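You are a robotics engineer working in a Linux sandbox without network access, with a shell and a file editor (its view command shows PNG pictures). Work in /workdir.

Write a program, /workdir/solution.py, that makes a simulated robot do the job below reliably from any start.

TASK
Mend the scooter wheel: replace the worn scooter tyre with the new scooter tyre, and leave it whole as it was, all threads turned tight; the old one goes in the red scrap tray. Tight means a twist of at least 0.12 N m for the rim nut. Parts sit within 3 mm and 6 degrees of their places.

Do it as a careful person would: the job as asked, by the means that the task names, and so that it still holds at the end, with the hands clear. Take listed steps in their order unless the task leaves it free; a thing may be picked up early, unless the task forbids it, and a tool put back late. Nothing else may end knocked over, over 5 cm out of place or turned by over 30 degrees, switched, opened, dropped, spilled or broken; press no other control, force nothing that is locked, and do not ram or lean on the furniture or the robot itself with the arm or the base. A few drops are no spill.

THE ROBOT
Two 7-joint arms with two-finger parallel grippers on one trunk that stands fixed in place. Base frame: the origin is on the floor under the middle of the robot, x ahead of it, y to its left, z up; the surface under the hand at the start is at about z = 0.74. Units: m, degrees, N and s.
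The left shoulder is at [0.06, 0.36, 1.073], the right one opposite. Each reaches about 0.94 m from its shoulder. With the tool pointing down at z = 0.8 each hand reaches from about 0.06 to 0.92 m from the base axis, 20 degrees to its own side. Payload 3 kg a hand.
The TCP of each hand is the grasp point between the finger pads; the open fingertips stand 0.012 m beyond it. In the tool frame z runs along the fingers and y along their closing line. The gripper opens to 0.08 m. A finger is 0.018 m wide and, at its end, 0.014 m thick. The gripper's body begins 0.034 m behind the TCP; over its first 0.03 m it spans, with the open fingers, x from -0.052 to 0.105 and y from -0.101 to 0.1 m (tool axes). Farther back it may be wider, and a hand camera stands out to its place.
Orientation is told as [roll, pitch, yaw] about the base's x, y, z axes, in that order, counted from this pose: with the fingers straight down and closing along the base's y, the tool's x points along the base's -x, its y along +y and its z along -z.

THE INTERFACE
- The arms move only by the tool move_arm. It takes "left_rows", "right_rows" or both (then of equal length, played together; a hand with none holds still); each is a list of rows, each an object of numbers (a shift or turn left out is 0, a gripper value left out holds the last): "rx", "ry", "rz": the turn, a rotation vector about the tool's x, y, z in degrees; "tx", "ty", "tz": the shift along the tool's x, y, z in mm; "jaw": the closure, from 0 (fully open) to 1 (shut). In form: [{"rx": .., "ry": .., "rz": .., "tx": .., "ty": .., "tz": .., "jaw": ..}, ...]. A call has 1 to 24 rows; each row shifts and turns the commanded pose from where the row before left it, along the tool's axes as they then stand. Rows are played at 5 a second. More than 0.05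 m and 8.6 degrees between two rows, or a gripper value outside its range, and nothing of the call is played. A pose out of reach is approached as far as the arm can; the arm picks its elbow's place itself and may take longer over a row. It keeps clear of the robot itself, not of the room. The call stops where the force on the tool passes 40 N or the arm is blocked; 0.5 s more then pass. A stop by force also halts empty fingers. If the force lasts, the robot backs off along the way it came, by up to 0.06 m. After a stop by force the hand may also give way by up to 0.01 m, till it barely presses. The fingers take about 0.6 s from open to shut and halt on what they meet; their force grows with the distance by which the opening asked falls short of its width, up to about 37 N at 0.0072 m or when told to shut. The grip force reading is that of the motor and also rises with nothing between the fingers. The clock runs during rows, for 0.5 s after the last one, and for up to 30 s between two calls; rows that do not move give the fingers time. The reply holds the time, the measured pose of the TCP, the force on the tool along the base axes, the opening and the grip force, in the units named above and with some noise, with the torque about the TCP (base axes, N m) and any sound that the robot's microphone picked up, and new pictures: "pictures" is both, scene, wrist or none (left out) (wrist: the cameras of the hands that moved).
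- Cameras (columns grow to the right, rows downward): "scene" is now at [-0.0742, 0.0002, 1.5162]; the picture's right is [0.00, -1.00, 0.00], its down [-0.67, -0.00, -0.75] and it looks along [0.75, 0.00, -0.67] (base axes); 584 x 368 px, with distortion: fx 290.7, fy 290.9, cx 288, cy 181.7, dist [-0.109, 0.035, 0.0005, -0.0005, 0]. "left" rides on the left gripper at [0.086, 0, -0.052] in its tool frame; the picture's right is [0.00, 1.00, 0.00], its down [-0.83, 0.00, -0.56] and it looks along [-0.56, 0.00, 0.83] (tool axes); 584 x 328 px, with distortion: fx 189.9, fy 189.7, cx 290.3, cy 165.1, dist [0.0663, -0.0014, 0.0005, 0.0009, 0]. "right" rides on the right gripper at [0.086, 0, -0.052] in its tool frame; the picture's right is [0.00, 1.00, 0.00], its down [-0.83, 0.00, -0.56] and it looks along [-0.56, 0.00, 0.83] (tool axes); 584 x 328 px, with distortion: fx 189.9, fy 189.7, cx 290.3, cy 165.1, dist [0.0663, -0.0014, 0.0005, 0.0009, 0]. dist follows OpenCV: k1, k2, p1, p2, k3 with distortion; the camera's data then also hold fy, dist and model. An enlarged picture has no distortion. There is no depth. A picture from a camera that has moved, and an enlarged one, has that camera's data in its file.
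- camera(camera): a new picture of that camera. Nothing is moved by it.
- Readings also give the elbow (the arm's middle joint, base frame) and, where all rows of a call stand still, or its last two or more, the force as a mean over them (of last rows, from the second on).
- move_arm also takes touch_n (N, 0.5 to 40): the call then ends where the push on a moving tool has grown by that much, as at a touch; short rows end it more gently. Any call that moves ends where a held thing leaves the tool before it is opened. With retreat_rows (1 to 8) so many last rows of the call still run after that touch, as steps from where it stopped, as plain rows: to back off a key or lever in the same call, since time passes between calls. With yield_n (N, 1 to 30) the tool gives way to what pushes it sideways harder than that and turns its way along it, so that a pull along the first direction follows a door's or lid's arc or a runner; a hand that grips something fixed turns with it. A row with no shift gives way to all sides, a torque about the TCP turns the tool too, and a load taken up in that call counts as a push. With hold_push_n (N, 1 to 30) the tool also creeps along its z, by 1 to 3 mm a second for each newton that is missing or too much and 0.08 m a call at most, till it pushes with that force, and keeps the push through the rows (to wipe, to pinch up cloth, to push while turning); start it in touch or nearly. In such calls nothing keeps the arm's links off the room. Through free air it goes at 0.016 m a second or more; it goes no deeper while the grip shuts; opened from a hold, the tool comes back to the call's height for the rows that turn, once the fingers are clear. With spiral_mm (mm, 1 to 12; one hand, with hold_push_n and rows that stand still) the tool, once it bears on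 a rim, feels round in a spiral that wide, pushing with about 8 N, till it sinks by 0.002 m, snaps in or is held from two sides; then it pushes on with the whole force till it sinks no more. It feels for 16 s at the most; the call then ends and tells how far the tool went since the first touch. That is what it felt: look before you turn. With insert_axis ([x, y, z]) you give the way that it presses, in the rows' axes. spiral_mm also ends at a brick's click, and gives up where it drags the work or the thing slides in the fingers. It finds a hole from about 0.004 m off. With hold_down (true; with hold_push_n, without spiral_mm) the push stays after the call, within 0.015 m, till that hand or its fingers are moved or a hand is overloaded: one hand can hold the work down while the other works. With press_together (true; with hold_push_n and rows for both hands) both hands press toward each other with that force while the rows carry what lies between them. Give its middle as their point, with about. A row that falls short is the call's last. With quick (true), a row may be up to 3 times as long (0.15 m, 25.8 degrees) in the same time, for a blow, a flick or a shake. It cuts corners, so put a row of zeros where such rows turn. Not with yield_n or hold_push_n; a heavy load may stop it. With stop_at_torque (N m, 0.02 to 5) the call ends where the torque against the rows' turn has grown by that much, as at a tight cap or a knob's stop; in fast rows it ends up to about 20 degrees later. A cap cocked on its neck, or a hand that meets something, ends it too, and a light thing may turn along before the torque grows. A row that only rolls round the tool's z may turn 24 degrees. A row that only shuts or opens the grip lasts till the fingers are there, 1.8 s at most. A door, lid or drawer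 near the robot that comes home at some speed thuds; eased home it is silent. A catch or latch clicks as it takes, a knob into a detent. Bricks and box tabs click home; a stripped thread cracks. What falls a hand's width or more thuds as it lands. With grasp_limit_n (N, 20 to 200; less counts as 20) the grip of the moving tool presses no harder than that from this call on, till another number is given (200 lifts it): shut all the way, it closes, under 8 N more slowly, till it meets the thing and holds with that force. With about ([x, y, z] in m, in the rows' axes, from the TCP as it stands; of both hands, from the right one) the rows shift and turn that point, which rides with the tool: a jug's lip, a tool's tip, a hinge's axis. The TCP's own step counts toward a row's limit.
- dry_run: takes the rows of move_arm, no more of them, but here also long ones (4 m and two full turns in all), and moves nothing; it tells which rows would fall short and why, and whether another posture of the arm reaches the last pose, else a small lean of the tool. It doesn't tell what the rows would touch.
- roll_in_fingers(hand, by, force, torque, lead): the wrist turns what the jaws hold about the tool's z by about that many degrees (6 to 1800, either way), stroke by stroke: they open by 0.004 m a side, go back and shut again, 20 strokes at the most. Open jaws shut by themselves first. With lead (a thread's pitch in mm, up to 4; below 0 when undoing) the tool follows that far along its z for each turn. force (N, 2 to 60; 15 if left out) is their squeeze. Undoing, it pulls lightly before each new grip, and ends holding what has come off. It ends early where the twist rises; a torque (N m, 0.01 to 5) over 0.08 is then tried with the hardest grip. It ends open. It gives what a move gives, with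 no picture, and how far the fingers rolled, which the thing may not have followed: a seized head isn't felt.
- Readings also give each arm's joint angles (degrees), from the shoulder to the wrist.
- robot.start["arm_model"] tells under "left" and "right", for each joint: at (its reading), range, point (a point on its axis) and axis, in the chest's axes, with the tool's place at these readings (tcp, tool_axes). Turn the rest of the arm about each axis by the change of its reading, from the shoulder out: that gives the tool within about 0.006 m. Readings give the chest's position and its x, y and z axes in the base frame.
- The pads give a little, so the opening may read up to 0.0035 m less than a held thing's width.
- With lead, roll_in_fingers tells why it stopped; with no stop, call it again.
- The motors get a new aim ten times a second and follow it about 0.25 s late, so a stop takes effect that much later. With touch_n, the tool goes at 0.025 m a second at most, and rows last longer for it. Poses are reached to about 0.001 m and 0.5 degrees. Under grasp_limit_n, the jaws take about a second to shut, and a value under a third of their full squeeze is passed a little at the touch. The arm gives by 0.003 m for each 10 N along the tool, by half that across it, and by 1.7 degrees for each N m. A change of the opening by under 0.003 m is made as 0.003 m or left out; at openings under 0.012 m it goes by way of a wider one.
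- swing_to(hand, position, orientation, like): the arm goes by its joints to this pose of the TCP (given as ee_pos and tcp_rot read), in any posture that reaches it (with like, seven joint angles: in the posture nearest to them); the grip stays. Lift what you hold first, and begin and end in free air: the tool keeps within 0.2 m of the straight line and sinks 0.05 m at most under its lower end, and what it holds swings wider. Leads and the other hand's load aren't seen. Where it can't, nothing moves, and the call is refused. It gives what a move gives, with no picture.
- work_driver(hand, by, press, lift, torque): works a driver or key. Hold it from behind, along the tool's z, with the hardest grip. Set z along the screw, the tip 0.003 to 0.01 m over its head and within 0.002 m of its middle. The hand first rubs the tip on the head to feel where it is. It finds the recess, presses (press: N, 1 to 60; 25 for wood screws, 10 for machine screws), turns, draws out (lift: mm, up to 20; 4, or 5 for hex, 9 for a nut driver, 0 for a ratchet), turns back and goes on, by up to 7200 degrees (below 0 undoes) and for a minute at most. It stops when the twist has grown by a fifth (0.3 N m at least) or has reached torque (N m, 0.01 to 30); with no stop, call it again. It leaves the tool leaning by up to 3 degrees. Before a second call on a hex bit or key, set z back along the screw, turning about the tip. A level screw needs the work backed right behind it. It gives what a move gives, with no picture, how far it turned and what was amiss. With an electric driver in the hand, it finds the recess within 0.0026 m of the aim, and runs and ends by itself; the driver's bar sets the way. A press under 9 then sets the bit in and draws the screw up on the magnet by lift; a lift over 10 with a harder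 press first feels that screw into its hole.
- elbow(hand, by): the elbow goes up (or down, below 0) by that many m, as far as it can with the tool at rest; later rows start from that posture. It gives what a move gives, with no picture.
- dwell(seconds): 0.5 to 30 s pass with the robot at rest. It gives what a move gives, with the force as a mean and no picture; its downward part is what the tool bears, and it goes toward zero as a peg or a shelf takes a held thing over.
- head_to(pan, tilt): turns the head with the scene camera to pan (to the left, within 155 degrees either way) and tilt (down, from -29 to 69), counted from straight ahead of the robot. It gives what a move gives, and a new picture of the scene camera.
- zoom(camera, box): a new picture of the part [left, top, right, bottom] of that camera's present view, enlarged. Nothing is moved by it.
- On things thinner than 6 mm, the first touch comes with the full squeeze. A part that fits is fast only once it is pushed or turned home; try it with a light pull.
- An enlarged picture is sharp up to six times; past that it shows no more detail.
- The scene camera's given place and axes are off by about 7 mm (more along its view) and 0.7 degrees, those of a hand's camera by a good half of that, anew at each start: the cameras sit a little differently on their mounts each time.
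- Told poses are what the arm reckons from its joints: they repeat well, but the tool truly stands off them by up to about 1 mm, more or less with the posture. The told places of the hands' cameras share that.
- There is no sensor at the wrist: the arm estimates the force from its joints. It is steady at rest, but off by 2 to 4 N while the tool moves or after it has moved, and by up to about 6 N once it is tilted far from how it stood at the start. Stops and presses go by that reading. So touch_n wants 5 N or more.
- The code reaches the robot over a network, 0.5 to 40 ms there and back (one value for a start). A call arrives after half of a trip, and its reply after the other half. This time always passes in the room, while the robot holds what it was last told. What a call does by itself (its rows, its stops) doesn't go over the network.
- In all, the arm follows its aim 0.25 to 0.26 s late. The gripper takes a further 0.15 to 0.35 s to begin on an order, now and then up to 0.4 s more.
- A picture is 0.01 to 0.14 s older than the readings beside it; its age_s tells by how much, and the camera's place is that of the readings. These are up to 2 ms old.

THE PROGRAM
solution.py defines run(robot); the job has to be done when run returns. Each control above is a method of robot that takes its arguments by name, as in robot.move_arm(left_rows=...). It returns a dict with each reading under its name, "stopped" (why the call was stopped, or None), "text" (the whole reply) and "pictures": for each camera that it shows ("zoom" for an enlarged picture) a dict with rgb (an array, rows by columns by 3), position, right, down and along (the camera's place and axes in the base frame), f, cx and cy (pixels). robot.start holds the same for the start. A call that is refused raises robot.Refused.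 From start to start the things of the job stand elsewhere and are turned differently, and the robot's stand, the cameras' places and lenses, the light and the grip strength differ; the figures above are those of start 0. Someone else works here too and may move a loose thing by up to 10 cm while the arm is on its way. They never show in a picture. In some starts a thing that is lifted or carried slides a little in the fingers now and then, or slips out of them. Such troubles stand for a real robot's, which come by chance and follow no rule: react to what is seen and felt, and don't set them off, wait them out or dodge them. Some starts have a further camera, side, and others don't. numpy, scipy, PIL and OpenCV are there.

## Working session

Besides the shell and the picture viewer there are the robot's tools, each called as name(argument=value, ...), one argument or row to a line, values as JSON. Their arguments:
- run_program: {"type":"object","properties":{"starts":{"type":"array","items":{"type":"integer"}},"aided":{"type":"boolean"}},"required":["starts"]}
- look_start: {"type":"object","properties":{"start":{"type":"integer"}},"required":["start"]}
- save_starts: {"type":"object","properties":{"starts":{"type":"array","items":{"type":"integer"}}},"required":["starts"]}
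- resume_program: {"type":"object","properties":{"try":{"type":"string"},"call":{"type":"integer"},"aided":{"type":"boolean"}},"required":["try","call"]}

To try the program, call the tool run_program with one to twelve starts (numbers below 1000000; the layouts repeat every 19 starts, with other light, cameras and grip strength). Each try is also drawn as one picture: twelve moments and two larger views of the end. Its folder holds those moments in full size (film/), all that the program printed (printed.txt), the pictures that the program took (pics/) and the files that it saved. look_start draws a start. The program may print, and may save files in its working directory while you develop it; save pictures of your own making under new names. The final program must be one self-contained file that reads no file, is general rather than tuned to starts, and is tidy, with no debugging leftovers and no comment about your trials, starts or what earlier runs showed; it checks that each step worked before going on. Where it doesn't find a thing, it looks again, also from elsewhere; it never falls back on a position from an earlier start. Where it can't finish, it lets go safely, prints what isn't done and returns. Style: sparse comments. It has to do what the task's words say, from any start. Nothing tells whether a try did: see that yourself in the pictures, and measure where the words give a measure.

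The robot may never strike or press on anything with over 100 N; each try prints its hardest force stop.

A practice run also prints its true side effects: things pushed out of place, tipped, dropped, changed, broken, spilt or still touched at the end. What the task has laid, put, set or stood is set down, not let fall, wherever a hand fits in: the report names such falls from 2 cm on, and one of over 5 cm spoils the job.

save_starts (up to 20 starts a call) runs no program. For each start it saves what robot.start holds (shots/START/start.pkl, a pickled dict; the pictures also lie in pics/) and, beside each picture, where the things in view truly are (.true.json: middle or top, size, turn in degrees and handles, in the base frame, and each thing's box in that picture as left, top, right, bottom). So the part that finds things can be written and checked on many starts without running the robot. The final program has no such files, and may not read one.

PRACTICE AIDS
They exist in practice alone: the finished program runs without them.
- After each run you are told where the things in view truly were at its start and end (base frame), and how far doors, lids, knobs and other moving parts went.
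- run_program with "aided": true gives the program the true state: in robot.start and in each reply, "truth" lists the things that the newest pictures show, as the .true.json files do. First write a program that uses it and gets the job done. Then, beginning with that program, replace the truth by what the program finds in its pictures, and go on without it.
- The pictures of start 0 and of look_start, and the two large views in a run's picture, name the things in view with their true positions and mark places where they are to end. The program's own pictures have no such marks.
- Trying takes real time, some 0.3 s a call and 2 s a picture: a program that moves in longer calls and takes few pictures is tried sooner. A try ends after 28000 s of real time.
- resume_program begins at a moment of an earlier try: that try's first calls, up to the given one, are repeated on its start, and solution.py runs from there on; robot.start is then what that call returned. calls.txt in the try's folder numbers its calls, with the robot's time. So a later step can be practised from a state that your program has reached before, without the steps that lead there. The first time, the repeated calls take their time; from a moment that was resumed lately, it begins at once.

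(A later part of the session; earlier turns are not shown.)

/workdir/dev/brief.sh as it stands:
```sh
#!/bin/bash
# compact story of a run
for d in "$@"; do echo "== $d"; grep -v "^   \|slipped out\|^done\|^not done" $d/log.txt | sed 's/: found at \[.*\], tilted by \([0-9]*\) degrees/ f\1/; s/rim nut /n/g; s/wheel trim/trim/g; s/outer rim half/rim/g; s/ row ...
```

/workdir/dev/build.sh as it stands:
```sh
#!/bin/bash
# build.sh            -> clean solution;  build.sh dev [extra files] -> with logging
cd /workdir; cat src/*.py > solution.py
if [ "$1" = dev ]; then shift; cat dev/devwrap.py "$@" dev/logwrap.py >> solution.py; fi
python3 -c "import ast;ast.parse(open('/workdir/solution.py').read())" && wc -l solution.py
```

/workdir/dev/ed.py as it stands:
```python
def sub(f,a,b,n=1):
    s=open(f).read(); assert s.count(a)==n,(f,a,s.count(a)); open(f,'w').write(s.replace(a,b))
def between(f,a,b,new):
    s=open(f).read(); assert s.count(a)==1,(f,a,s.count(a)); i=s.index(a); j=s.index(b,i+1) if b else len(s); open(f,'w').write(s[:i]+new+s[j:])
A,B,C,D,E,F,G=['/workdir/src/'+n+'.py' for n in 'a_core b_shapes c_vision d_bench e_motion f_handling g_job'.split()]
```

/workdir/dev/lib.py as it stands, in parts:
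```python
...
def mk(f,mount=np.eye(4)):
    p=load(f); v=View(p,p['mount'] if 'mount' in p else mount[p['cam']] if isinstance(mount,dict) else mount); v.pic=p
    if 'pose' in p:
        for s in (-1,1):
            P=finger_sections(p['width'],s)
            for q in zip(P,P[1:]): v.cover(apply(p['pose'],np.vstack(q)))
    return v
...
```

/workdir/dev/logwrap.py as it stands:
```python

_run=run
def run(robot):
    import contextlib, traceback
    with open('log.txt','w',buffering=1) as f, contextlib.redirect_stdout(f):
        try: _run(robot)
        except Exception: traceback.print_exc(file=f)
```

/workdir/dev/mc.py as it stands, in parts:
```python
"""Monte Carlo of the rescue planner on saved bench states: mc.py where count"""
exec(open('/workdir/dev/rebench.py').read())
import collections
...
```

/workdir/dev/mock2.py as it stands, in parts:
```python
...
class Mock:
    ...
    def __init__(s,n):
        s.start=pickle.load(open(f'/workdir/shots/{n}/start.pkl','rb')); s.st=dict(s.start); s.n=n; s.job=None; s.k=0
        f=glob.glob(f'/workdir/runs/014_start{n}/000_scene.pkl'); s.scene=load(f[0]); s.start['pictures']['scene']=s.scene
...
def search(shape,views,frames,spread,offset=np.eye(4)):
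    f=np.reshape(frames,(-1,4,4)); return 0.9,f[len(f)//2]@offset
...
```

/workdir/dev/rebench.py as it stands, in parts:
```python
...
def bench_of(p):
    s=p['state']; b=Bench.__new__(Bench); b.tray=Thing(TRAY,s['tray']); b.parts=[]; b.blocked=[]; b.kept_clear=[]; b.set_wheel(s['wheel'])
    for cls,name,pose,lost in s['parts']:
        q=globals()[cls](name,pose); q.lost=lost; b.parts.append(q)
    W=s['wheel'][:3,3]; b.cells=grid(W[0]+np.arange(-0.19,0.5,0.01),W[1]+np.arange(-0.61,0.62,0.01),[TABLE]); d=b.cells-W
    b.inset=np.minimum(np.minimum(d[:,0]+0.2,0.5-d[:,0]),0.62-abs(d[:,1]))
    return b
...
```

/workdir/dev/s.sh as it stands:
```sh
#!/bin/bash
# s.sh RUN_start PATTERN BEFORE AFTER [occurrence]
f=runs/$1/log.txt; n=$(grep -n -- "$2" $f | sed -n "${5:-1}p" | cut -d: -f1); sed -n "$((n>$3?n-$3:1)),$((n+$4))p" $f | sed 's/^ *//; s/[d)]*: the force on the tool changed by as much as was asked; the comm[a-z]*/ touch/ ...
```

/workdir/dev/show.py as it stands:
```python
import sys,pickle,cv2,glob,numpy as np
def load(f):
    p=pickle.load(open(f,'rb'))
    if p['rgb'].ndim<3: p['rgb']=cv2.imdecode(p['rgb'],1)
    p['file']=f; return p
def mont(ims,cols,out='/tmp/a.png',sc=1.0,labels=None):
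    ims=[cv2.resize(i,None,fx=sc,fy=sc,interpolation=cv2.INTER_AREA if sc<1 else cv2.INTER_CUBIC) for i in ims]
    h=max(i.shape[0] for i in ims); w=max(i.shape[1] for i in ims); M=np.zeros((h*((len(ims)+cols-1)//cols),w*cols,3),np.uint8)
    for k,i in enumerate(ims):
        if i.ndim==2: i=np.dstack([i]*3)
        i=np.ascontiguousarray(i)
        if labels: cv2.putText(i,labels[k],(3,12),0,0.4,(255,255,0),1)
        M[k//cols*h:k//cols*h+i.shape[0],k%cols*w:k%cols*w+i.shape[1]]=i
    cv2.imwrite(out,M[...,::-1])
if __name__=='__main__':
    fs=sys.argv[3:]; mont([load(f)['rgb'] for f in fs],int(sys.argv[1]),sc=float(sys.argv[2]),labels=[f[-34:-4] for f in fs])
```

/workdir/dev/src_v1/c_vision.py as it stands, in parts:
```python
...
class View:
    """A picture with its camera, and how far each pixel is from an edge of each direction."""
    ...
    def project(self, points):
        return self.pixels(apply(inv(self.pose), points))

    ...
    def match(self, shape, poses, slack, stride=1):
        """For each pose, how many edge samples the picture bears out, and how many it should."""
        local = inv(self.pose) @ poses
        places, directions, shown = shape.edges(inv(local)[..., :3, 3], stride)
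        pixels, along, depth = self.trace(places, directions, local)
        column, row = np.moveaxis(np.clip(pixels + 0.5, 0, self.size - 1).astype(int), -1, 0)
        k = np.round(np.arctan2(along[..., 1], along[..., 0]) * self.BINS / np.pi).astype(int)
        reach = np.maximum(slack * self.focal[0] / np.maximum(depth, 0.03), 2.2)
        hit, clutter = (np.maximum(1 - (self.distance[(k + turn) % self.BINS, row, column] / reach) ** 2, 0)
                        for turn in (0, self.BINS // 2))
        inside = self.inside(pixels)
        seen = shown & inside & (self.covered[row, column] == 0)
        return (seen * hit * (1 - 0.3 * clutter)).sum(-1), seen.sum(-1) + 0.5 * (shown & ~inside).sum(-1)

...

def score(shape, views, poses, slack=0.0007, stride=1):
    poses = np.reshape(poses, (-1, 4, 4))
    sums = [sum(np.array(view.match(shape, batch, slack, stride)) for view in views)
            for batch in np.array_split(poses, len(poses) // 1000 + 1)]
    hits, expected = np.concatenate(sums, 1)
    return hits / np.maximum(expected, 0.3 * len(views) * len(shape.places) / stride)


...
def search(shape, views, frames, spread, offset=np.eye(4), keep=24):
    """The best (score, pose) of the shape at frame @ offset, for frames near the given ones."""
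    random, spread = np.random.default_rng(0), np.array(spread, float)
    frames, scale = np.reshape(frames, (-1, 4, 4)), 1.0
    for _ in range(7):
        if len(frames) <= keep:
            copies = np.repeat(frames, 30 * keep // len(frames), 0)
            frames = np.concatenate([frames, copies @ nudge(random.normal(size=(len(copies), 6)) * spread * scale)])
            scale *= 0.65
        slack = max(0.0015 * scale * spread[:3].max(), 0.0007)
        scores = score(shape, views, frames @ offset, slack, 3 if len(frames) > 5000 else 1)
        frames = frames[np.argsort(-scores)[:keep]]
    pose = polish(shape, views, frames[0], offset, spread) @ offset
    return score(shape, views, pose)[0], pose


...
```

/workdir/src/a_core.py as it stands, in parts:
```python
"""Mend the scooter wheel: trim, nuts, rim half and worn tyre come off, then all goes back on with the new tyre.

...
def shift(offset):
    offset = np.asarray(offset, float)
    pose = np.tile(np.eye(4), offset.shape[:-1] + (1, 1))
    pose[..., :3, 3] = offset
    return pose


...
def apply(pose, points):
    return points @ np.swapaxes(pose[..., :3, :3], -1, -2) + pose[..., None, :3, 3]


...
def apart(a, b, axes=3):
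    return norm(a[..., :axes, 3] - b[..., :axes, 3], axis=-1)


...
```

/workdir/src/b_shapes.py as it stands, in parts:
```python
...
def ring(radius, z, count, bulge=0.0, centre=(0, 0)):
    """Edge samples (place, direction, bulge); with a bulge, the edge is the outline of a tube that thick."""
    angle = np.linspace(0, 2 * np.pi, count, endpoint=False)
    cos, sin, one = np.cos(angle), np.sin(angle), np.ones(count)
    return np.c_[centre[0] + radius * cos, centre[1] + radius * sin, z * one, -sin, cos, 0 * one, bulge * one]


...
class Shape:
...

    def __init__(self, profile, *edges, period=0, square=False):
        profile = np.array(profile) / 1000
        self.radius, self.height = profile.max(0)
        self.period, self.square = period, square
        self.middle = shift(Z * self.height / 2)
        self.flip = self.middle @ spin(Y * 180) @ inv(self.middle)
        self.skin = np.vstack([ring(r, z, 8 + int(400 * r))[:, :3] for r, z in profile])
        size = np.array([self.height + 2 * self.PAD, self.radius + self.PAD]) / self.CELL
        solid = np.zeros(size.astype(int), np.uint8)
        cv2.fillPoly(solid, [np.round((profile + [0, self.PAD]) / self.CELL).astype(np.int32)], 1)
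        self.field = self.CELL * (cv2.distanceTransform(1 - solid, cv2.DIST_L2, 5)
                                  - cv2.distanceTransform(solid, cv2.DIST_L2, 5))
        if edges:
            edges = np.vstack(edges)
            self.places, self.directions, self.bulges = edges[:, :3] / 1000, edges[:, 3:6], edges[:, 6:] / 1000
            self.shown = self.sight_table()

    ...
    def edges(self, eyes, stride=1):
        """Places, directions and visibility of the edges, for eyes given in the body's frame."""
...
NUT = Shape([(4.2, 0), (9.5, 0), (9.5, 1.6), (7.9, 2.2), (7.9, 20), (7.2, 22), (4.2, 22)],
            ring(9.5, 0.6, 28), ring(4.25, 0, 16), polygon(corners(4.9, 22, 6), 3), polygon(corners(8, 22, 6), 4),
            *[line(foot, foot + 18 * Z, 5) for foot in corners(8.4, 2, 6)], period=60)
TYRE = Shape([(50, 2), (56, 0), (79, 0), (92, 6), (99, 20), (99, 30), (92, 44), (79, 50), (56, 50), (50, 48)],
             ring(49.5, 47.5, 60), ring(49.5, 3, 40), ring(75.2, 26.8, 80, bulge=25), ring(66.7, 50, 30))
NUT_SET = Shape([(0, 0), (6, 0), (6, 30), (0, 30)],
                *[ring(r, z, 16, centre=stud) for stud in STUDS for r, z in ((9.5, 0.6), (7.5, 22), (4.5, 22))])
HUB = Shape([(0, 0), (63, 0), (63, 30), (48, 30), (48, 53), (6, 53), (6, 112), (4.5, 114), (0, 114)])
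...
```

View /tmp/a.png

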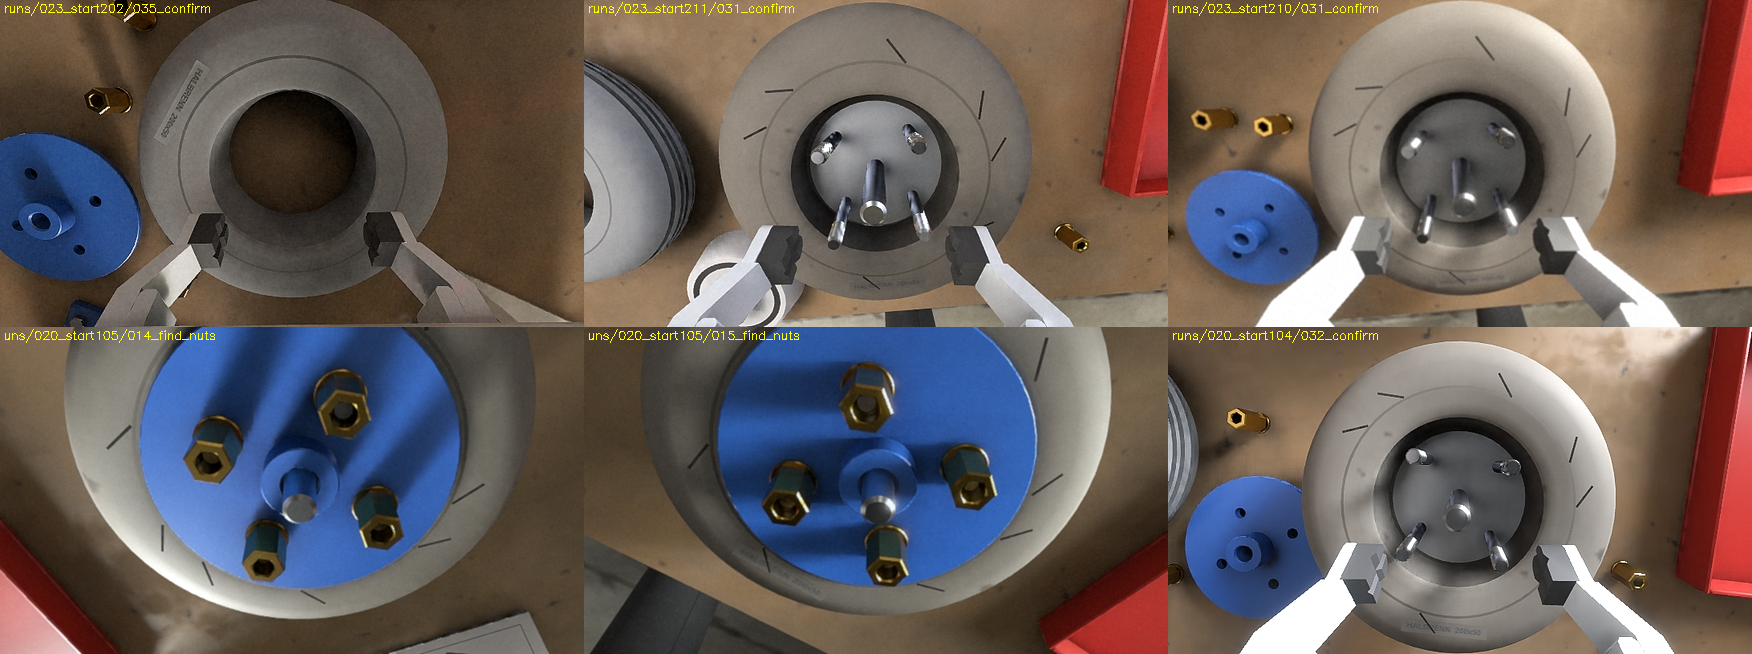

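```bash
cd /workdir && cat dev/lib.py; cat > /tmp/t.py <<'E'
exec(open('/workdir/dev/rebench.py').read())
ims=[]
for f,name in (('runs/023_start202/035_confirm.pkl','new tyre'),('runs/023_start211/031_confirm.pkl','worn tyre'),('runs/023_start210/031_confirm.pkl','worn tyre'),('runs/023_start200/031_confirm.pkl','worn tyre')):
    p=load(f); b=bench_of(p); part=[q for q in b.parts if q.name==name][0]; v=View(p,p['mount'])
    fr=shift(part.centre); s,pose=search(TYRE,[v],fr,(3,3,0,0,0,0),inv(fr)@part.pose); print(s)
    im=cv2.resize(p['rgb'],None,fx=1.5,fy=1.5); e=cv2.resize(np.uint8(v.distance.min(0)==0),None,fx=1.5,fy=1.5,interpolation=0); im[e>0]=(0,255,0)
    pl,_,sh=TYRE.edges(inv(inv(v.pose)@pose)[:3,3])
    for x,y in v.project(apply(pose,pl[sh])): cv2.circle(im,(int(x*1.5+.5),int(y*1.5+.5)),1,(255,0,0),-1)
    ims.append(im[:,170:720])
mont(ims,2)
E
python3 /tmp/t.py
```

```text
import sys,time,glob,pickle; sys.path.insert(0,'/workdir/dev')
from show import load,mont
for f in sorted(glob.glob('/workdir/src/*.py')): exec(compile(open(f).read(),f,'exec'))
np.set_printoptions(precision=2, suppress=True, linewidth=200)
def mk(f,mount=np.eye(4)):
    p=load(f); v=View(p,p['mount'] if 'mount' in p else mount[p['cam']] if isinstance(mount,dict) else mount); v.pic=p
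    if 'pose' in p:
        for s in (-1,1):
            P=finger_sections(p['width'],s)
            for q in zip(P,P[1:]): v.cover(apply(p['pose'],np.vstack(q)))
    return v
def draw(v,items,edges=False):
    im=v.rgb.copy()
    if edges: im[v.distance.min(0)==0]=(0,255,0)
    im[cv2.morphologyEx(v.covered,cv2.MORPH_GRADIENT,np.ones((2,2)))>0]=(0,255,255)
    for sh,pose in items:
        local=inv(v.pose)@pose; P,D,s=sh.edges(inv(local)[:3,3])
        for u in v.pixels(apply(local,P))[s]:
            if abs(u).max()<3000: cv2.circle(im,tuple(int(round(a*8)) for a in u),9,(255,0,255),-1,cv2.LINE_AA,3)
    return im
def tru(p,name,at=None):
    c=[t for t in p['truth'] or [] if t['name']==name]
    return min(c,key=lambda t:norm(np.array(t['centre'])-at)) if at is not None and c else (c+[None])[0]
0.47777481122429166
0.4892988106595838
0.5459590235436207
0.6810554204376669
```

View /tmp/a.png

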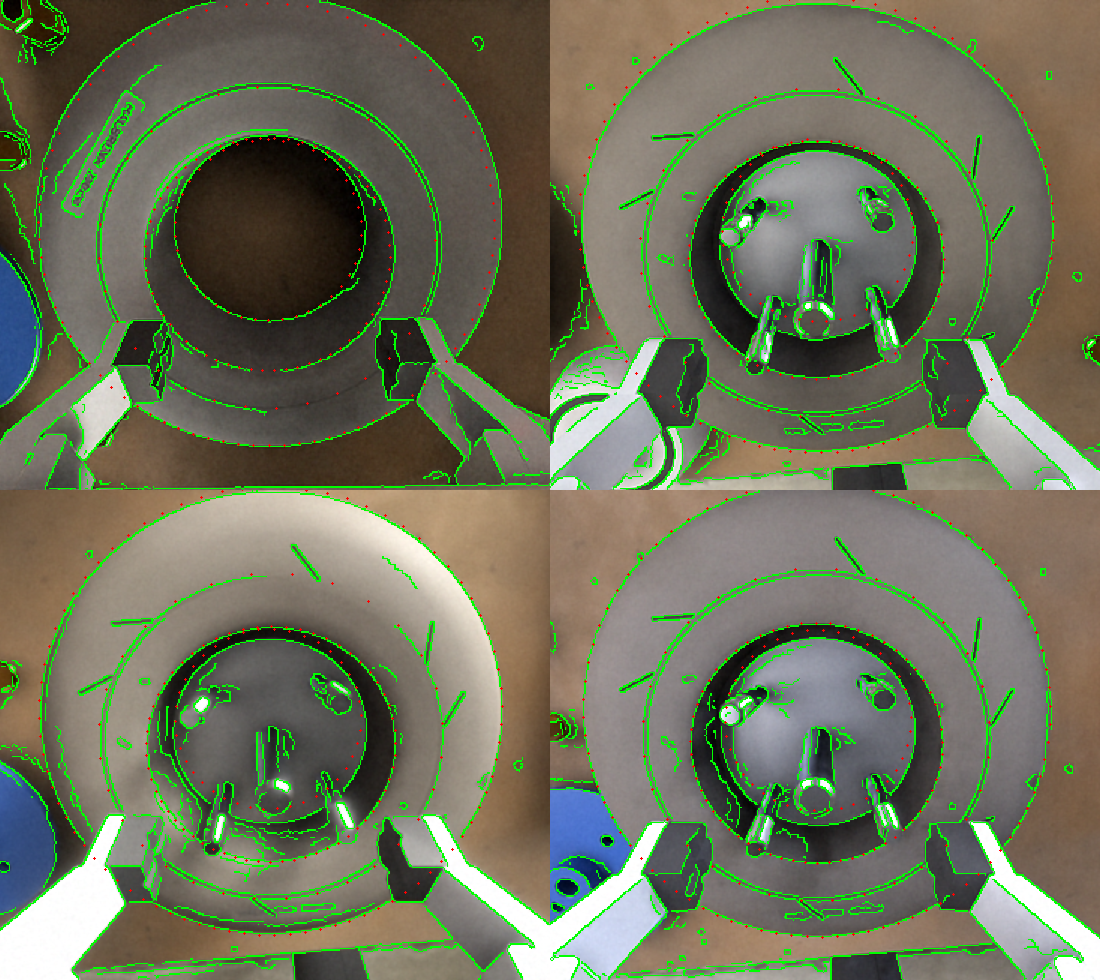

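```bash
cd /workdir && nproc && cat > /tmp/t.py <<'E'
exec(open('/workdir/dev/rebench.py').read())
import collections, multiprocessing as mp
def one(f):
    v=mk(f); p=v.pic; b=bench_of(p); part=min(b.parts,key=lambda q:norm(q.centre-p['centre']))
    if part.shape is NUT: return []
    out=[]; rng=np.random.default_rng(hash(f)%1000)
    fr=shift(part.centre); s,true=search(part.shape,[v],fr,(3,3,0,0,0,6 if part.shape.period else 0),inv(fr)@part.pose)
    if s<0.3: return []
    def sc(pose): return [score(part.shape,[v],pose,k*part.shape.radius)[0] for k in (0.005,0.03,0.04)]
    out.append((part.name[-4:],'true',sc(true)))
    for d in (0.015,0.025,0.05):
        a=rng.uniform(0,6.28); P=shift([d*np.cos(a),d*np.sin(a),0])@true; fr=shift((P@part.shape.middle)[:3,3])
        s,pose=search(part.shape,[v],fr,(3,3,0,0,0,6 if part.shape.period else 0),inv(fr)@P)
        if apart(pose,true)>0.004: out.append((part.name[-4:],'false',sc(pose)))
    return out
fs=sorted(glob.glob('runs/023_*/*_confirm.pkl'))
with mp.Pool(4) as pool: R=sum(pool.map(one,fs),[])
S=collections.defaultdict(list)
for a,b,c in R: S[a,b].append(c)
for k in sorted(S): print(k,len(S[k]),np.percentile(S[k],[0,10,50,90,100],axis=0).T.round(2).tolist())
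E
OMP_NUM_THREADS=1 python3 /tmp/t.py
```

```text
2
('half', 'false') 96 [[0.04, 0.07, 0.11, 0.17, 0.28], [0.08, 0.1, 0.16, 0.22, 0.47], [0.08, 0.11, 0.18, 0.24, 0.55]]
('half', 'true') 48 [[0.56, 0.64, 0.7, 0.87, 0.88], [0.73, 0.75, 0.83, 0.95, 0.95], [0.76, 0.78, 0.86, 0.96, 0.96]]
('trim', 'false') 112 [[0.03, 0.05, 0.18, 0.29, 0.33], [0.04, 0.07, 0.26, 0.43, 0.49], [0.04, 0.09, 0.32, 0.52, 0.57]]
('trim', 'true') 49 [[0.75, 0.79, 0.82, 0.85, 0.88], [0.8, 0.84, 0.87, 0.89, 0.92], [0.82, 0.86, 0.88, 0.9, 0.94]]
('tyre', 'false') 111 [[0.06, 0.08, 0.15, 0.21, 0.26], [0.09, 0.12, 0.25, 0.31, 0.38], [0.11, 0.14, 0.29, 0.37, 0.44]]
('tyre', 'true') 54 [[0.48, 0.63, 0.76, 0.9, 0.92], [0.71, 0.78, 0.87, 0.96, 0.97], [0.81, 0.82, 0.91, 0.97, 0.98]]
```

```bash
cd /workdir && python3 - <<'E'
exec(open('/workdir/dev/ed.py').read())
sub(B,"def __init__(self, profile, *edges, period=0, square=False):","def __init__(self, profile, *edges, period=0, square=False, slack=0.7):")
sub(B,"self.period, self.square = period, square","self.period, self.square, self.slack = period, square, slack / 1000")
sub(B,"ring(75.2, 26.8, 80, bulge=25), ring(66.7, 50, 30))","ring(75.2, 26.8, 80, bulge=25), ring(66.7, 50, 30), slack=2.3)")
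sub(B,"((9.5, 0.6), (7.5, 22), (4.5, 22))])","((9.5, 0.6), (7.5, 22), (4.5, 22))],\n                slack=1.0)")
sub(C,"def score(shape, views, poses, slack=0.0007, stride=1):","def score(shape, views, poses, slack=0.0, stride=1):")
sub(C,"reach = np.maximum(slack * self.focal[0]","reach = np.maximum(max(slack, shape.slack) * self.focal[0]")
sub(C,"slack = max(0.0015 * scale * spread[:3].max(), 0.0007)","slack = 0.0015 * scale * spread[:3].max()")
E
sed -i 's/(0.005,0.03,0.04)/(0.0,)/' /tmp/t.py; OMP_NUM_THREADS=1 python3 /tmp/t.py; dev/build.sh dev; timeout 500 python3 dev/mock2.py 3 2>&1 | tail -2
```

```text
('half', 'false') 96 [[0.05, 0.07, 0.11, 0.18, 0.22]]
('half', 'true') 48 [[0.56, 0.64, 0.7, 0.87, 0.88]]
('trim', 'false') 112 [[0.02, 0.04, 0.18, 0.28, 0.33]]
('trim', 'true') 49 [[0.75, 0.79, 0.82, 0.85, 0.88]]
('tyre', 'false') 111 [[0.07, 0.12, 0.21, 0.29, 0.5]]
('tyre', 'true') 54 [[0.69, 0.73, 0.85, 0.95, 0.96]]
1544 solution.py
press on the wheel trim 874
[-0.19 -0.65  0.  ] [0.49 0.58 0.  ]
```

run_program(
  starts=[212,213,214,215,216,217,218,229,231,233,235,236],
)

```text
start 212: the program ran to its end; ended at 1136 s after 611 calls; force stops 0; side effects: none; picture: runs/028_start212/film.png
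truly, at the start (base frame, m): new scooter tyre middle [0.805, 0.585, 0.765], turned 64.0 degrees; outer rim half middle [0.79, 0.13, 0.822], turned -90.0 degrees; wheel trim middle [0.79, 0.13, 0.852], turned -90.0 degrees; worn scooter tyre middle [0.79, 0.13, 0.795], turned -90.0 degrees; red scrap tray top [0.85, -0.2, 0.744], turned -90.0 degrees
truly, at the end (base frame, m): new scooter tyre middle [0.79, 0.131, 0.795], turned 47.0 degrees; outer rim half middle [0.79, 0.131, 0.822], turned -90.0 degrees; wheel trim middle [0.79, 0.13, 0.852], turned -90.0 degrees; worn scooter tyre middle [0.853, -0.201, 0.769], turned -147.0 degrees; red scrap tray top [0.85, -0.2, 0.744], turned -90.0 degrees

start 213: the program ran to its end; ended at 1376 s after 599 calls; force stops 0; side effects: none; picture: runs/028_start213/film.png
truly, at the start (base frame, m): new scooter tyre middle [0.788, 0.395, 0.765], turned 51.0 degrees; outer rim half middle [0.74, 0.03, 0.822], turned -90.0 degrees; wheel trim middle [0.74, 0.03, 0.852], turned -90.0 degrees; worn scooter tyre middle [0.74, 0.03, 0.795], turned -90.0 degrees; red scrap tray top [0.8, -0.3, 0.744], turned -90.0 degrees
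truly, at the end (base frame, m): new scooter tyre middle [0.788, 0.395, 0.765], turned 51.0 degrees; outer rim half middle [0.74, 0.03, 0.822], turned -90.0 degrees; rim nut middle [0.65, 0.4, 0.751], turned -90.0 degrees; rim nut middle [0.66, 0.35, 0.751], turned -90.0 degrees; rim nut middle [0.716, 0.054, 0.835], turned -84.0 degrees; rim nut middle [0.718, 0.036, 0.835], turned 81.0 degrees; wheel trim middle [0.821, 0.21, 0.762], turned -90.0 degrees; worn scooter tyre middle [0.74, 0.03, 0.795], turned -90.0 degrees; red scrap tray top [0.8, -0.3, 0.744], turned -90.0 degrees

start 214: the program ran to its end; ended at 1109 s after 605 calls; force stops 0; side effects: none; picture: runs/028_start214/film.png
truly, at the start (base frame, m): new scooter tyre middle [0.779, 0.171, 0.765], turned -19.0 degrees; outer rim half middle [0.74, -0.07, 0.822], turned -90.0 degrees; wheel trim middle [0.74, -0.07, 0.852], turned -90.0 degrees; worn scooter tyre middle [0.74, -0.07, 0.795], turned -90.0 degrees; red scrap tray top [0.8, -0.4, 0.744], turned -90.0 degrees; scrap tray middle [0.8, -0.4, 0.754], turned -90.0 degrees
truly, at the end (base frame, m): new scooter tyre middle [0.741, -0.07, 0.795], turned -107.0 degrees; outer rim half middle [0.74, -0.07, 0.822], turned -89.0 degrees; wheel trim middle [0.74, -0.07, 0.852], turned -90.0 degrees; worn scooter tyre middle [0.803, -0.398, 0.769], turned -90.0 degrees; red scrap tray top [0.8, -0.4, 0.744], turned -90.0 degrees

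start 215: the program ran to its end; ended at 1166 s after 641 calls; force stops 0; side effects: none; picture: runs/028_start215/film.png
truly, at the start (base frame, m): new scooter tyre middle [0.802, 0.398, 0.765], turned 157.0 degrees; outer rim half middle [0.74, 0.08, 0.822], turned -90.0 degrees; wheel trim middle [0.74, 0.08, 0.852], turned -90.0 degrees; worn scooter tyre middle [0.74, 0.08, 0.795], turned -90.0 degrees; red scrap tray top [0.8, -0.25, 0.744], turned -90.0 degrees; scrap tray middle [0.8, -0.25, 0.754], turned -90.0 degrees
truly, at the end (base frame, m): new scooter tyre middle [0.74, 0.08, 0.795], turned 139.0 degrees; outer rim half middle [0.741, 0.079, 0.822], turned -90.0 degrees; wheel trim middle [0.74, 0.08, 0.852], turned -89.0 degrees; worn scooter tyre middle [0.801, -0.249, 0.769], turned -144.0 degrees; red scrap tray top [0.8, -0.25, 0.744], turned -90.0 degrees

start 216: the program ran to its end; ended at 1126 s after 613 calls; force stops 0; side effects: none; picture: runs/028_start216/film.png
truly, at the start (base frame, m): new scooter tyre middle [0.819, 0.401, 0.765], turned -59.0 degrees; outer rim half middle [0.74, -0.02, 0.822], turned -90.0 degrees; wheel trim middle [0.74, -0.02, 0.852], turned -90.0 degrees; worn scooter tyre middle [0.74, -0.02, 0.795], turned -90.0 degrees; red scrap tray top [0.8, -0.35, 0.744], turned -90.0 degrees; scrap tray middle [0.8, -0.35, 0.754], turned -90.0 degrees
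truly, at the end (base frame, m): new scooter tyre middle [0.74, -0.019, 0.795], turned -149.0 degrees; outer rim half middle [0.74, -0.02, 0.822], turned -90.0 degrees; wheel trim middle [0.74, -0.02, 0.852], turned -90.0 degrees; worn scooter tyre middle [0.799, -0.352, 0.769], turned -153.0 degrees; red scrap tray top [0.8, -0.35, 0.744], turned -90.0 degrees

start 217: the program ran to its end; ended at 1167 s after 636 calls; force stops 0; side effects: none; picture: runs/028_start217/film.png
truly, at the start (base frame, m): new scooter tyre middle [0.9, 0.398, 0.765], turned -35.0 degrees; outer rim half middle [0.74, 0.03, 0.822], turned -90.0 degrees; wheel trim middle [0.74, 0.03, 0.852], turned -90.0 degrees; worn scooter tyre middle [0.74, 0.03, 0.795], turned -90.0 degrees; red scrap tray top [0.8, -0.3, 0.744], turned -90.0 degrees; scrap tray middle [0.8, -0.3, 0.754], turned -90.0 degrees
truly, at the end (base frame, m): new scooter tyre middle [0.74, 0.03, 0.795], turned -50.0 degrees; outer rim half middle [0.74, 0.03, 0.822], turned -90.0 degrees; wheel trim middle [0.74, 0.03, 0.852], turned -90.0 degrees; worn scooter tyre middle [0.801, -0.299, 0.769], turned -149.0 degrees; red scrap tray top [0.8, -0.3, 0.744], turned -90.0 degrees

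start 218: the program ran to its end; ended at 1161 s after 634 calls; force stops 0; side effects: none; picture: runs/028_start218/film.png
truly, at the start (base frame, m): new scooter tyre middle [0.792, 0.461, 0.765], turned -66.0 degrees; outer rim half middle [0.79, 0.13, 0.822], turned -90.0 degrees; wheel trim middle [0.79, 0.13, 0.852], turned -90.0 degrees; worn scooter tyre middle [0.79, 0.13, 0.795], turned -90.0 degrees; red scrap tray top [0.85, -0.2, 0.744], turned -90.0 degrees; scrap tray middle [0.85, -0.2, 0.754], turned -90.0 degrees
truly, at the end (base frame, m): new scooter tyre middle [0.79, 0.129, 0.795], turned -105.0 degrees; outer rim half middle [0.79, 0.129, 0.822], turned -90.0 degrees; wheel trim middle [0.79, 0.13, 0.852], turned -90.0 degrees; worn scooter tyre middle [0.849, -0.2, 0.769], turned -151.0 degrees; red scrap tray top [0.85, -0.2, 0.744], turned -90.0 degrees

start 229: the program ran to its end; ended at 1142 s after 620 calls; force stops 0; side effects: none; picture: runs/028_start229/film.png
truly, at the start (base frame, m): new scooter tyre middle [0.82, 0.436, 0.765], turned -175.0 degrees; outer rim half middle [0.74, 0.08, 0.822], turned -90.0 degrees; wheel trim middle [0.74, 0.08, 0.852], turned -90.0 degrees; worn scooter tyre middle [0.74, 0.08, 0.795], turned -90.0 degrees; red scrap tray top [0.8, -0.25, 0.744], turned -90.0 degrees; scrap tray middle [0.8, -0.25, 0.754], turned -90.0 degrees
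truly, at the end (base frame, m): new scooter tyre middle [0.739, 0.08, 0.795], turned -178.0 degrees; outer rim half middle [0.739, 0.08, 0.822], turned -90.0 degrees; wheel trim middle [0.74, 0.08, 0.852], turned -90.0 degrees; worn scooter tyre middle [0.798, -0.25, 0.769], turned -148.0 degrees; red scrap tray top [0.8, -0.25, 0.744], turned -90.0 degrees

start 231: the program ran to its end; ended at 1146 s after 616 calls; force stops 0; side effects: none; picture: runs/028_start231/film.png
truly, at the start (base frame, m): new scooter tyre middle [0.805, 0.585, 0.765], turned 64.0 degrees; outer rim half middle [0.79, 0.13, 0.822], turned -90.0 degrees; wheel trim middle [0.79, 0.13, 0.852], turned -90.0 degrees; worn scooter tyre middle [0.79, 0.13, 0.795], turned -90.0 degrees; red scrap tray top [0.85, -0.2, 0.744], turned -90.0 degrees
truly, at the end (base frame, m): new scooter tyre middle [0.791, 0.13, 0.795], turned 43.0 degrees; outer rim half middle [0.79, 0.131, 0.822], turned -90.0 degrees; wheel trim middle [0.79, 0.13, 0.852], turned -90.0 degrees; worn scooter tyre middle [0.852, -0.201, 0.769], turned -146.0 degrees; red scrap tray top [0.85, -0.2, 0.744], turned -90.0 degrees

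start 233: the program ran to its end; ended at 1129 s after 610 calls; force stops 0; side effects: none; picture: runs/028_start233/film.png
truly, at the start (base frame, m): new scooter tyre middle [0.779, 0.171, 0.765], turned -19.0 degrees; outer rim half middle [0.74, -0.07, 0.822], turned -90.0 degrees; wheel trim middle [0.74, -0.07, 0.852], turned -90.0 degrees; worn scooter tyre middle [0.74, -0.07, 0.795], turned -90.0 degrees; red scrap tray top [0.8, -0.4, 0.744], turned -90.0 degrees; scrap tray middle [0.8, -0.4, 0.754], turned -90.0 degrees
truly, at the end (base frame, m): new scooter tyre middle [0.74, -0.07, 0.795], turned -106.0 degrees; outer rim half middle [0.74, -0.07, 0.822], turned -90.0 degrees; wheel trim middle [0.74, -0.07, 0.852], turned -90.0 degrees; worn scooter tyre middle [0.8, -0.401, 0.769], turned -90.0 degrees; red scrap tray top [0.8, -0.4, 0.744], turned -90.0 degrees

start 235: the program ran to its end; ended at 1284 s after 698 calls; force stops 0; side effects: none; picture: runs/028_start235/film.png
truly, at the start (base frame, m): new scooter tyre middle [0.819, 0.401, 0.765], turned -59.0 degrees; outer rim half middle [0.74, -0.02, 0.822], turned -90.0 degrees; wheel trim middle [0.74, -0.02, 0.852], turned -90.0 degrees; worn scooter tyre middle [0.74, -0.02, 0.795], turned -90.0 degrees; red scrap tray top [0.8, -0.35, 0.744], turned -90.0 degrees
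truly, at the end (base frame, m): new scooter tyre middle [0.74, -0.02, 0.795], turned -87.0 degrees; outer rim half middle [0.74, -0.02, 0.822], turned -90.0 degrees; wheel trim middle [0.74, -0.02, 0.852], turned -90.0 degrees; worn scooter tyre middle [0.801, -0.352, 0.769], turned -152.0 degrees; red scrap tray top [0.8, -0.35, 0.744], turned -90.0 degrees

start 236: the program ran to its end; ended at 1157 s after 630 calls; force stops 0; side effects: none; picture: runs/028_start236/film.png
truly, at the start (base frame, m): new scooter tyre middle [0.9, 0.398, 0.765], turned -35.0 degrees; outer rim half middle [0.74, 0.03, 0.822], turned -90.0 degrees; wheel trim middle [0.74, 0.03, 0.852], turned -90.0 degrees; worn scooter tyre middle [0.74, 0.03, 0.795], turned -90.0 degrees; red scrap tray top [0.8, -0.3, 0.744], turned -90.0 degrees
truly, at the end (base frame, m): new scooter tyre middle [0.741, 0.03, 0.795], turned -50.0 degrees; outer rim half middle [0.74, 0.031, 0.822], turned -90.0 degrees; wheel trim middle [0.74, 0.03, 0.852], turned -90.0 degrees; worn scooter tyre middle [0.798, -0.299, 0.769], turned -150.0 degrees; red scrap tray top [0.8, -0.3, 0.744], turned -90.0 degrees
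```

```bash
cd /workdir && dev/brief.sh runs/028_* | cut -c1-700; dev/s.sh 028_start213 "slipped" 5 45
```

```text
== runs/028_start212

== runs/028_start213
n2 f180|the n2 lies where no hand can take it; going on for now|n4: the fingers met something on their way to it|n4 f0|n4: the fingers met something on their way to it|n4 f0|n4: the fingers met something on their way to it|n4 f180|n4: the left hand cannot get to [0.676 0.076 0.862] that way|n4 f0|n4: the fingers met something on their way to it|n4 f0|n4: the fingers met something on their way to it|n4 f179|n4: the fingers met something on their way to it|n4 f180|n4: the jaws stopped at 0.0221 m, which is not its width|n4 f179|n4: the fingers met something on their way to it|n4 f179|n4: it does not come free|n4 f0|n4: the fingers met something on their way to it|n4 f0|n4: the fingers met some

== runs/028_start214

== runs/028_start215
trim: it is not seen where it should be|trim f0|

== runs/028_start216

== runs/028_start217
n4: it is not seen where it should be|n4 f0|

== runs/028_start218

== runs/028_start229

== runs/028_start231

== runs/028_start233

== runs/028_start235
n2 f0|n4 f0|new tyre: it is not seen where it should be|new tyre f0|n4 f93|n4 f0|

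== runs/028_start236

[152] set_down off [ 0.3 -0.2 0.5] l [0.6611 0.35 0.7634] lean 0 twist -14 w 0.0144 F [-0.7 -1.4 -0.6] 
[155] confirm #18 n1 [0.88] [0.6603 0.3498 0.74 ] 
[159] confirm #19 n2 [0.88] [0.7167 0.006 0.8255] 
[227] grasp l [0.7173 0.0064 0.8558] lean 0 twist -107 w 0.0144 F [-1.9 1.3 -0.9] 
[231] call 87 travel : the held thing left the tool; the commanded pose is now the measu [0.7066, 0.0638, 0.8907] [0.0, 0.0, -0.6]
n2: it slipped out of the fingers
[236] hunt #20 n1 at [0.7106 0.0605 0.86 ] -> 0.83 [0.7148 0.033 0.829 ] tilt 177 
[243] hunt #22 n2 at [0.7148 0.033 0.829 ] -> 0.79 [0.714 0.0356 0.8338] tilt 180 
n2: found at [0.714 0.036 0.834], tilted by 180 degrees
[243] find cpu 4
[243] choose none 
[243] choose none 
the n2 lies where no hand can take it; going on for now
[254] confirm #23 n3 [0.9] [0.7647 0.0061 0.8256] 
[321] grasp l [0.7646 0.0067 0.8569] lean 0 twist -109 w 0.0144 F [-1.5 0.1 0.8] 
[331] check_hold #24 [0.88, 0.89] change 0.4 hold [-0. 0.3 -0.3] 
[334] call 119 lower touch [0.6495, 0.4003, 0.7646] [-1.4, -1.5, 2.8]
[334] set_down off [-1. 0. 0.4] l [0.6495 0.4003 0.7646] lean 0 twist -19 w 0.0144 F [-1.4 -1.5 2.8] 
[337] confirm #25 n3 [0.89] [0.6498 0.4004 0.74 ] 
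[342] confirm #26 n4 [0.88] [0.7165 0.054 0.8241] 
[346] call 127 reach_in touch [0.7169, 0.0543, 0.8577] [0.0, -0.8, 0.9]
[347] call 128 reach_in touch [0.7166, 0.0542, 0.8578] [-0.1, -0.4, 0.8]
n4: the fingers met something on their way to it
[351] hunt #27 n1 at [0.7206 0.0605 0.836 ] -> 0.68 [0.7206 0.0565 0.8429] tilt 7 
[358] hunt #29 n2 at [0.7206 0.0565 0.8429] -> 0.76 [0.7162 0.0539 0.836 ] tilt 1 cpu 4
n4: found at [0.716 0.054 0.836], tilted by 0 degrees
[358] find cpu 6
[366] confirm #30 n4 [0.87] [0.7164 0.0537 0.8244] 
[369] call 141 reach_in touch [0.7165, 0.0535, 0.8576] [0.2, -0.2, 0.2]
[370] call 142 reach_in touch [0.7165, 0.0536, 0.8576] [0.4, 0.1, 1.9]
n4: the fingers met something on their way to it
[375] hunt #31 n1 at [0.7206 0.0605 0.836 ] -> 0.66 [0.7206 0.0573 0.8428] tilt 6 
[381] hunt #33 n2 at [0.7206 0.0573 0.8428] -> 0.81 [0.716 0.054 0.8359] tilt 1 cpu 4
n4: found at [0.716 0.054 0.836], tilted by 0 degrees
[381] find cpu 6
[389] confirm #34 n4 [0.88] [0.7164 0.0539 0.8248] 
[393] call 155 reach_in touch [0.7168, 0.0539, 0.8576] [-2.2, 0.1, 1.0]
[394] call 156 reach_in touch [0.7165, 0.0544, 0.8577] [-2.0, -0.9, 1.9]
n4: the fingers met something on their way to it
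[398] hunt #35 n1 at [0.7206 0.0605 0.836 ] -> 0.67 [0.7149 0.034 0.8329] tilt 175 
[405] hunt #37 n2 at [0.7149 0.034 0.8329] -> 0.81 [0.7143 0.0361 0.8342] tilt 180 cpu 4
n4: found at [0.714 0.036 0.834], tilted by 180 degrees
[405] find cpu 6
[405] choose none 
[405] choose n4 left lean 120 usual False tilt 61 spare 0.182 cost 9.8 risk 0.0 
[414] confirm #38 n4 [0.58] [0.7143 0.048 0.8452] 
dry_run left hand would fall short: row 5, 6 (row 5: joint 6 at its end (1 is at the shoulder); short by 0.003 m and 3.0 degrees; another posture of the arm reaches the l
n4: the left hand cannot get to [0.676 0.076 0.862] that way
[429] hunt #39 n1 at [0.7106 0.0605 0.836 ] -> 0.79 [0.7147 0.0361 0.8331] tilt 178 
[437] hunt #41 n2 at [0.7147 0.0361 0.8331] -> 0.81 [0.7163 0.0543 0.8351] tilt 1 cpu 4
n4: found at [0.716 0.054 0.835], tilted by 0 degrees
```

```bash
cd /workdir && python3 dev/show.py 3 1 runs/028_start213/0{21,22,26}_*
```

```text
(no output)
```

View /tmp/a.png

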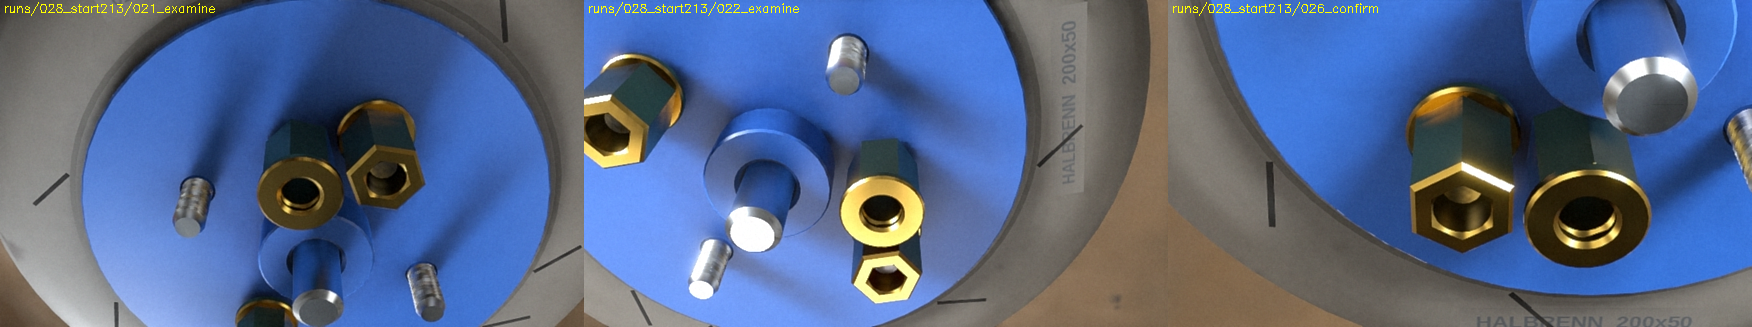

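```bash
cd /workdir && cat dev/mc.py; python3 -c "import mujoco; print(mujoco.__version__)" 2>&1 | tail -1; for s in 131 138 119 114; do grep -B4 "no hand can take" runs/022_start$s/log.txt | grep "found at" | sed "s/^/$s /"; grep -m1 calibrate_hand runs/022_start$s/log.txt; done
```

```text
"""Monte Carlo of the rescue planner on saved bench states: mc.py where count"""
exec(open('/workdir/dev/rebench.py').read())
import collections
def handler_of(f):
    p=load(f); b=bench_of(p); arms=[]
    for k,name in enumerate(('left','right')):
        a=Arm.__new__(Arm); a.name=name; a.side=1-2*k; a.shoulder=np.array([0.06,0.36*a.side,1.073]); a.shunned=[]; a.part=None; a.rest=shift([0.36,0.56*a.side,1.08])@DOWN
        a.link=type('L',(),dict(state={name+'_ee_pos':a.rest[:3,3],name+'_tcp_rot':[0,0,0],name+'_width':0.08})); arms.append(a)
        a.camera=type('C',(),dict(fixing=shift([0.086,0,-0.052])))
    return Handler(arms,min(arms,key=lambda a:norm(b.wheel[:3,3]-a.shoulder)),None,b)
def lying(h,nut,where,rng):
    b=h.bench
    while True:
        if where=='plate': r,z=0.055*rng.random()**.5,0.824
        else: r,z=rng.uniform(0.09,0.26),TABLE
        a=rng.uniform(0,360); at=b.wheel[:3,3]+r*spin(Z*a)[:3,0]
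        if abs(at[0]-b.wheel[0,3])>0.15: continue
        R=spin(Z*rng.uniform(0,360))@spin(Y*{'head':180,'stand':0}.get(where,95)); pose=shift([*at[:2],z-apply(R,NUT.skin)[:,2].min()])@R@spin(Z*rng.uniform(0,60))
        if b.gap(apply(pose,NUT.skin),nut).min()>-0.0004: return pose
if __name__=='__main__':
    where=sys.argv[1]; rng=np.random.default_rng(1); out=collections.Counter(); t=time.time()
    fs=sorted(glob.glob('runs/020_start*/0'+('1[7-9]' if where=='plate' else '4[3-8]')+'_confirm.pkl'))
    for i in range(int(sys.argv[2])):
        h=handler_of(rng.choice(fs)); nut=[p for p in h.bench.parts if p.shape is NUT][0]; nut.pose=first=lying(h,nut,where,rng); story=[]
        for step in range(5):
            r=h.choose(nut,None,False)
            if r[0]>AWKWARD:
                close=[o for o in h.bench.parts if o is not nut and o.shape is not TYRE and o.stands and norm((o.centre-nut.centre)[:2])<0.063+o.shape.radius]
                if close: story.append('room')
                h.bench.kept_clear=[Thing(RIM,shift(nut.centre))]
                for o in close:
                    q=h.choose(o,None,True)
                    if len(q)>1: o.pose=h.outlet(q[1],o,q[2],inv(q[2].tool),None)[1]
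                    else: story.append('stuck')
                h.bench.kept_clear=[]
                r=h.choose(nut,None,True)
            if len(r)==1: story.append('NOGRIP'); break
            arm,grip,tool=r[1:]
            goal=h.outlet(arm,nut,grip,inv(grip.tool),None)[1]; story.append('end%.0f'%grip.risk if grip in nut.skew_grips else 'side'); nut.pose=goal
            if tilt(goal)<30: break
            if tilt(goal)<90: R=spin(Z*heading(goal[:3,2]))@spin(Y*95); nut.pose=shift([*goal[:2,3],TABLE-apply(R,NUT.skin)[:,2].min()])@R
        out[' '.join(story)]+=1
        if len(story)>3 or 'NOGRIP' in story[where!='stand':]:
            c=(first@NUT.middle)[:3,3]; d=c-h.bench.wheel[:3,3]; print(story,h.bench.wheel[:2,3],(nut.pose-h.bench.wheel)[:2,3],grip.lean,'r %.0f az %.0f axis-radial %.0f room %.0f'%(1000*norm(d[:2]),heading(d),wrap(heading(first[:3,2])-heading(d)),1000*h.bench.room(nut,c[None])[0]))
    print(where,out,'%.0fs'%(time.time()-t))
3.10.0
131 rim nut 3: found at [ 0.764 -0.127  0.748], tilted by 97 degrees
131 rim nut 4: found at [ 0.904 -0.137  0.751], tilted by 180 degrees
    [20] calibrate_hand [0.43, 0.82, 0.84, 0.82, 0.84] [ 0.7402 -0.0207  0.74  ] 
138 rim nut 2: found at [ 0.887 -0.139  0.752], tilted by 90 degrees
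138 rim nut 4: found at [ 0.887 -0.14   0.752], tilted by 90 degrees
    [20] calibrate_hand [0.47, 0.81, 0.82, 0.8, 0.83] [ 0.7394 -0.0692  0.74  ] 
119 rim nut 4: found at [ 0.852 -0.248  0.748], tilted by 100 degrees
119 rim nut 4: found at [ 0.851 -0.249  0.748], tilted by 92 degrees
    [19] calibrate_hand [0.42, 0.81, 0.78, 0.84, 0.86] [ 0.7398 -0.0701  0.74  ] 
114 rim nut 1: found at [0.939 0.321 0.75 ], tilted by 100 degrees
114 rim nut 1: found at [0.937 0.322 0.752], tilted by 100 degrees
114 rim nut 1: found at [0.94  0.322 0.749], tilted by 99 degrees
114 rim nut 1: found at [0.939 0.322 0.75 ], tilted by 96 degrees
    [21] calibrate_hand [0.4, 0.83, 0.81, 0.86, 0.82] [0.7403 0.0301 0.74  ] 
```

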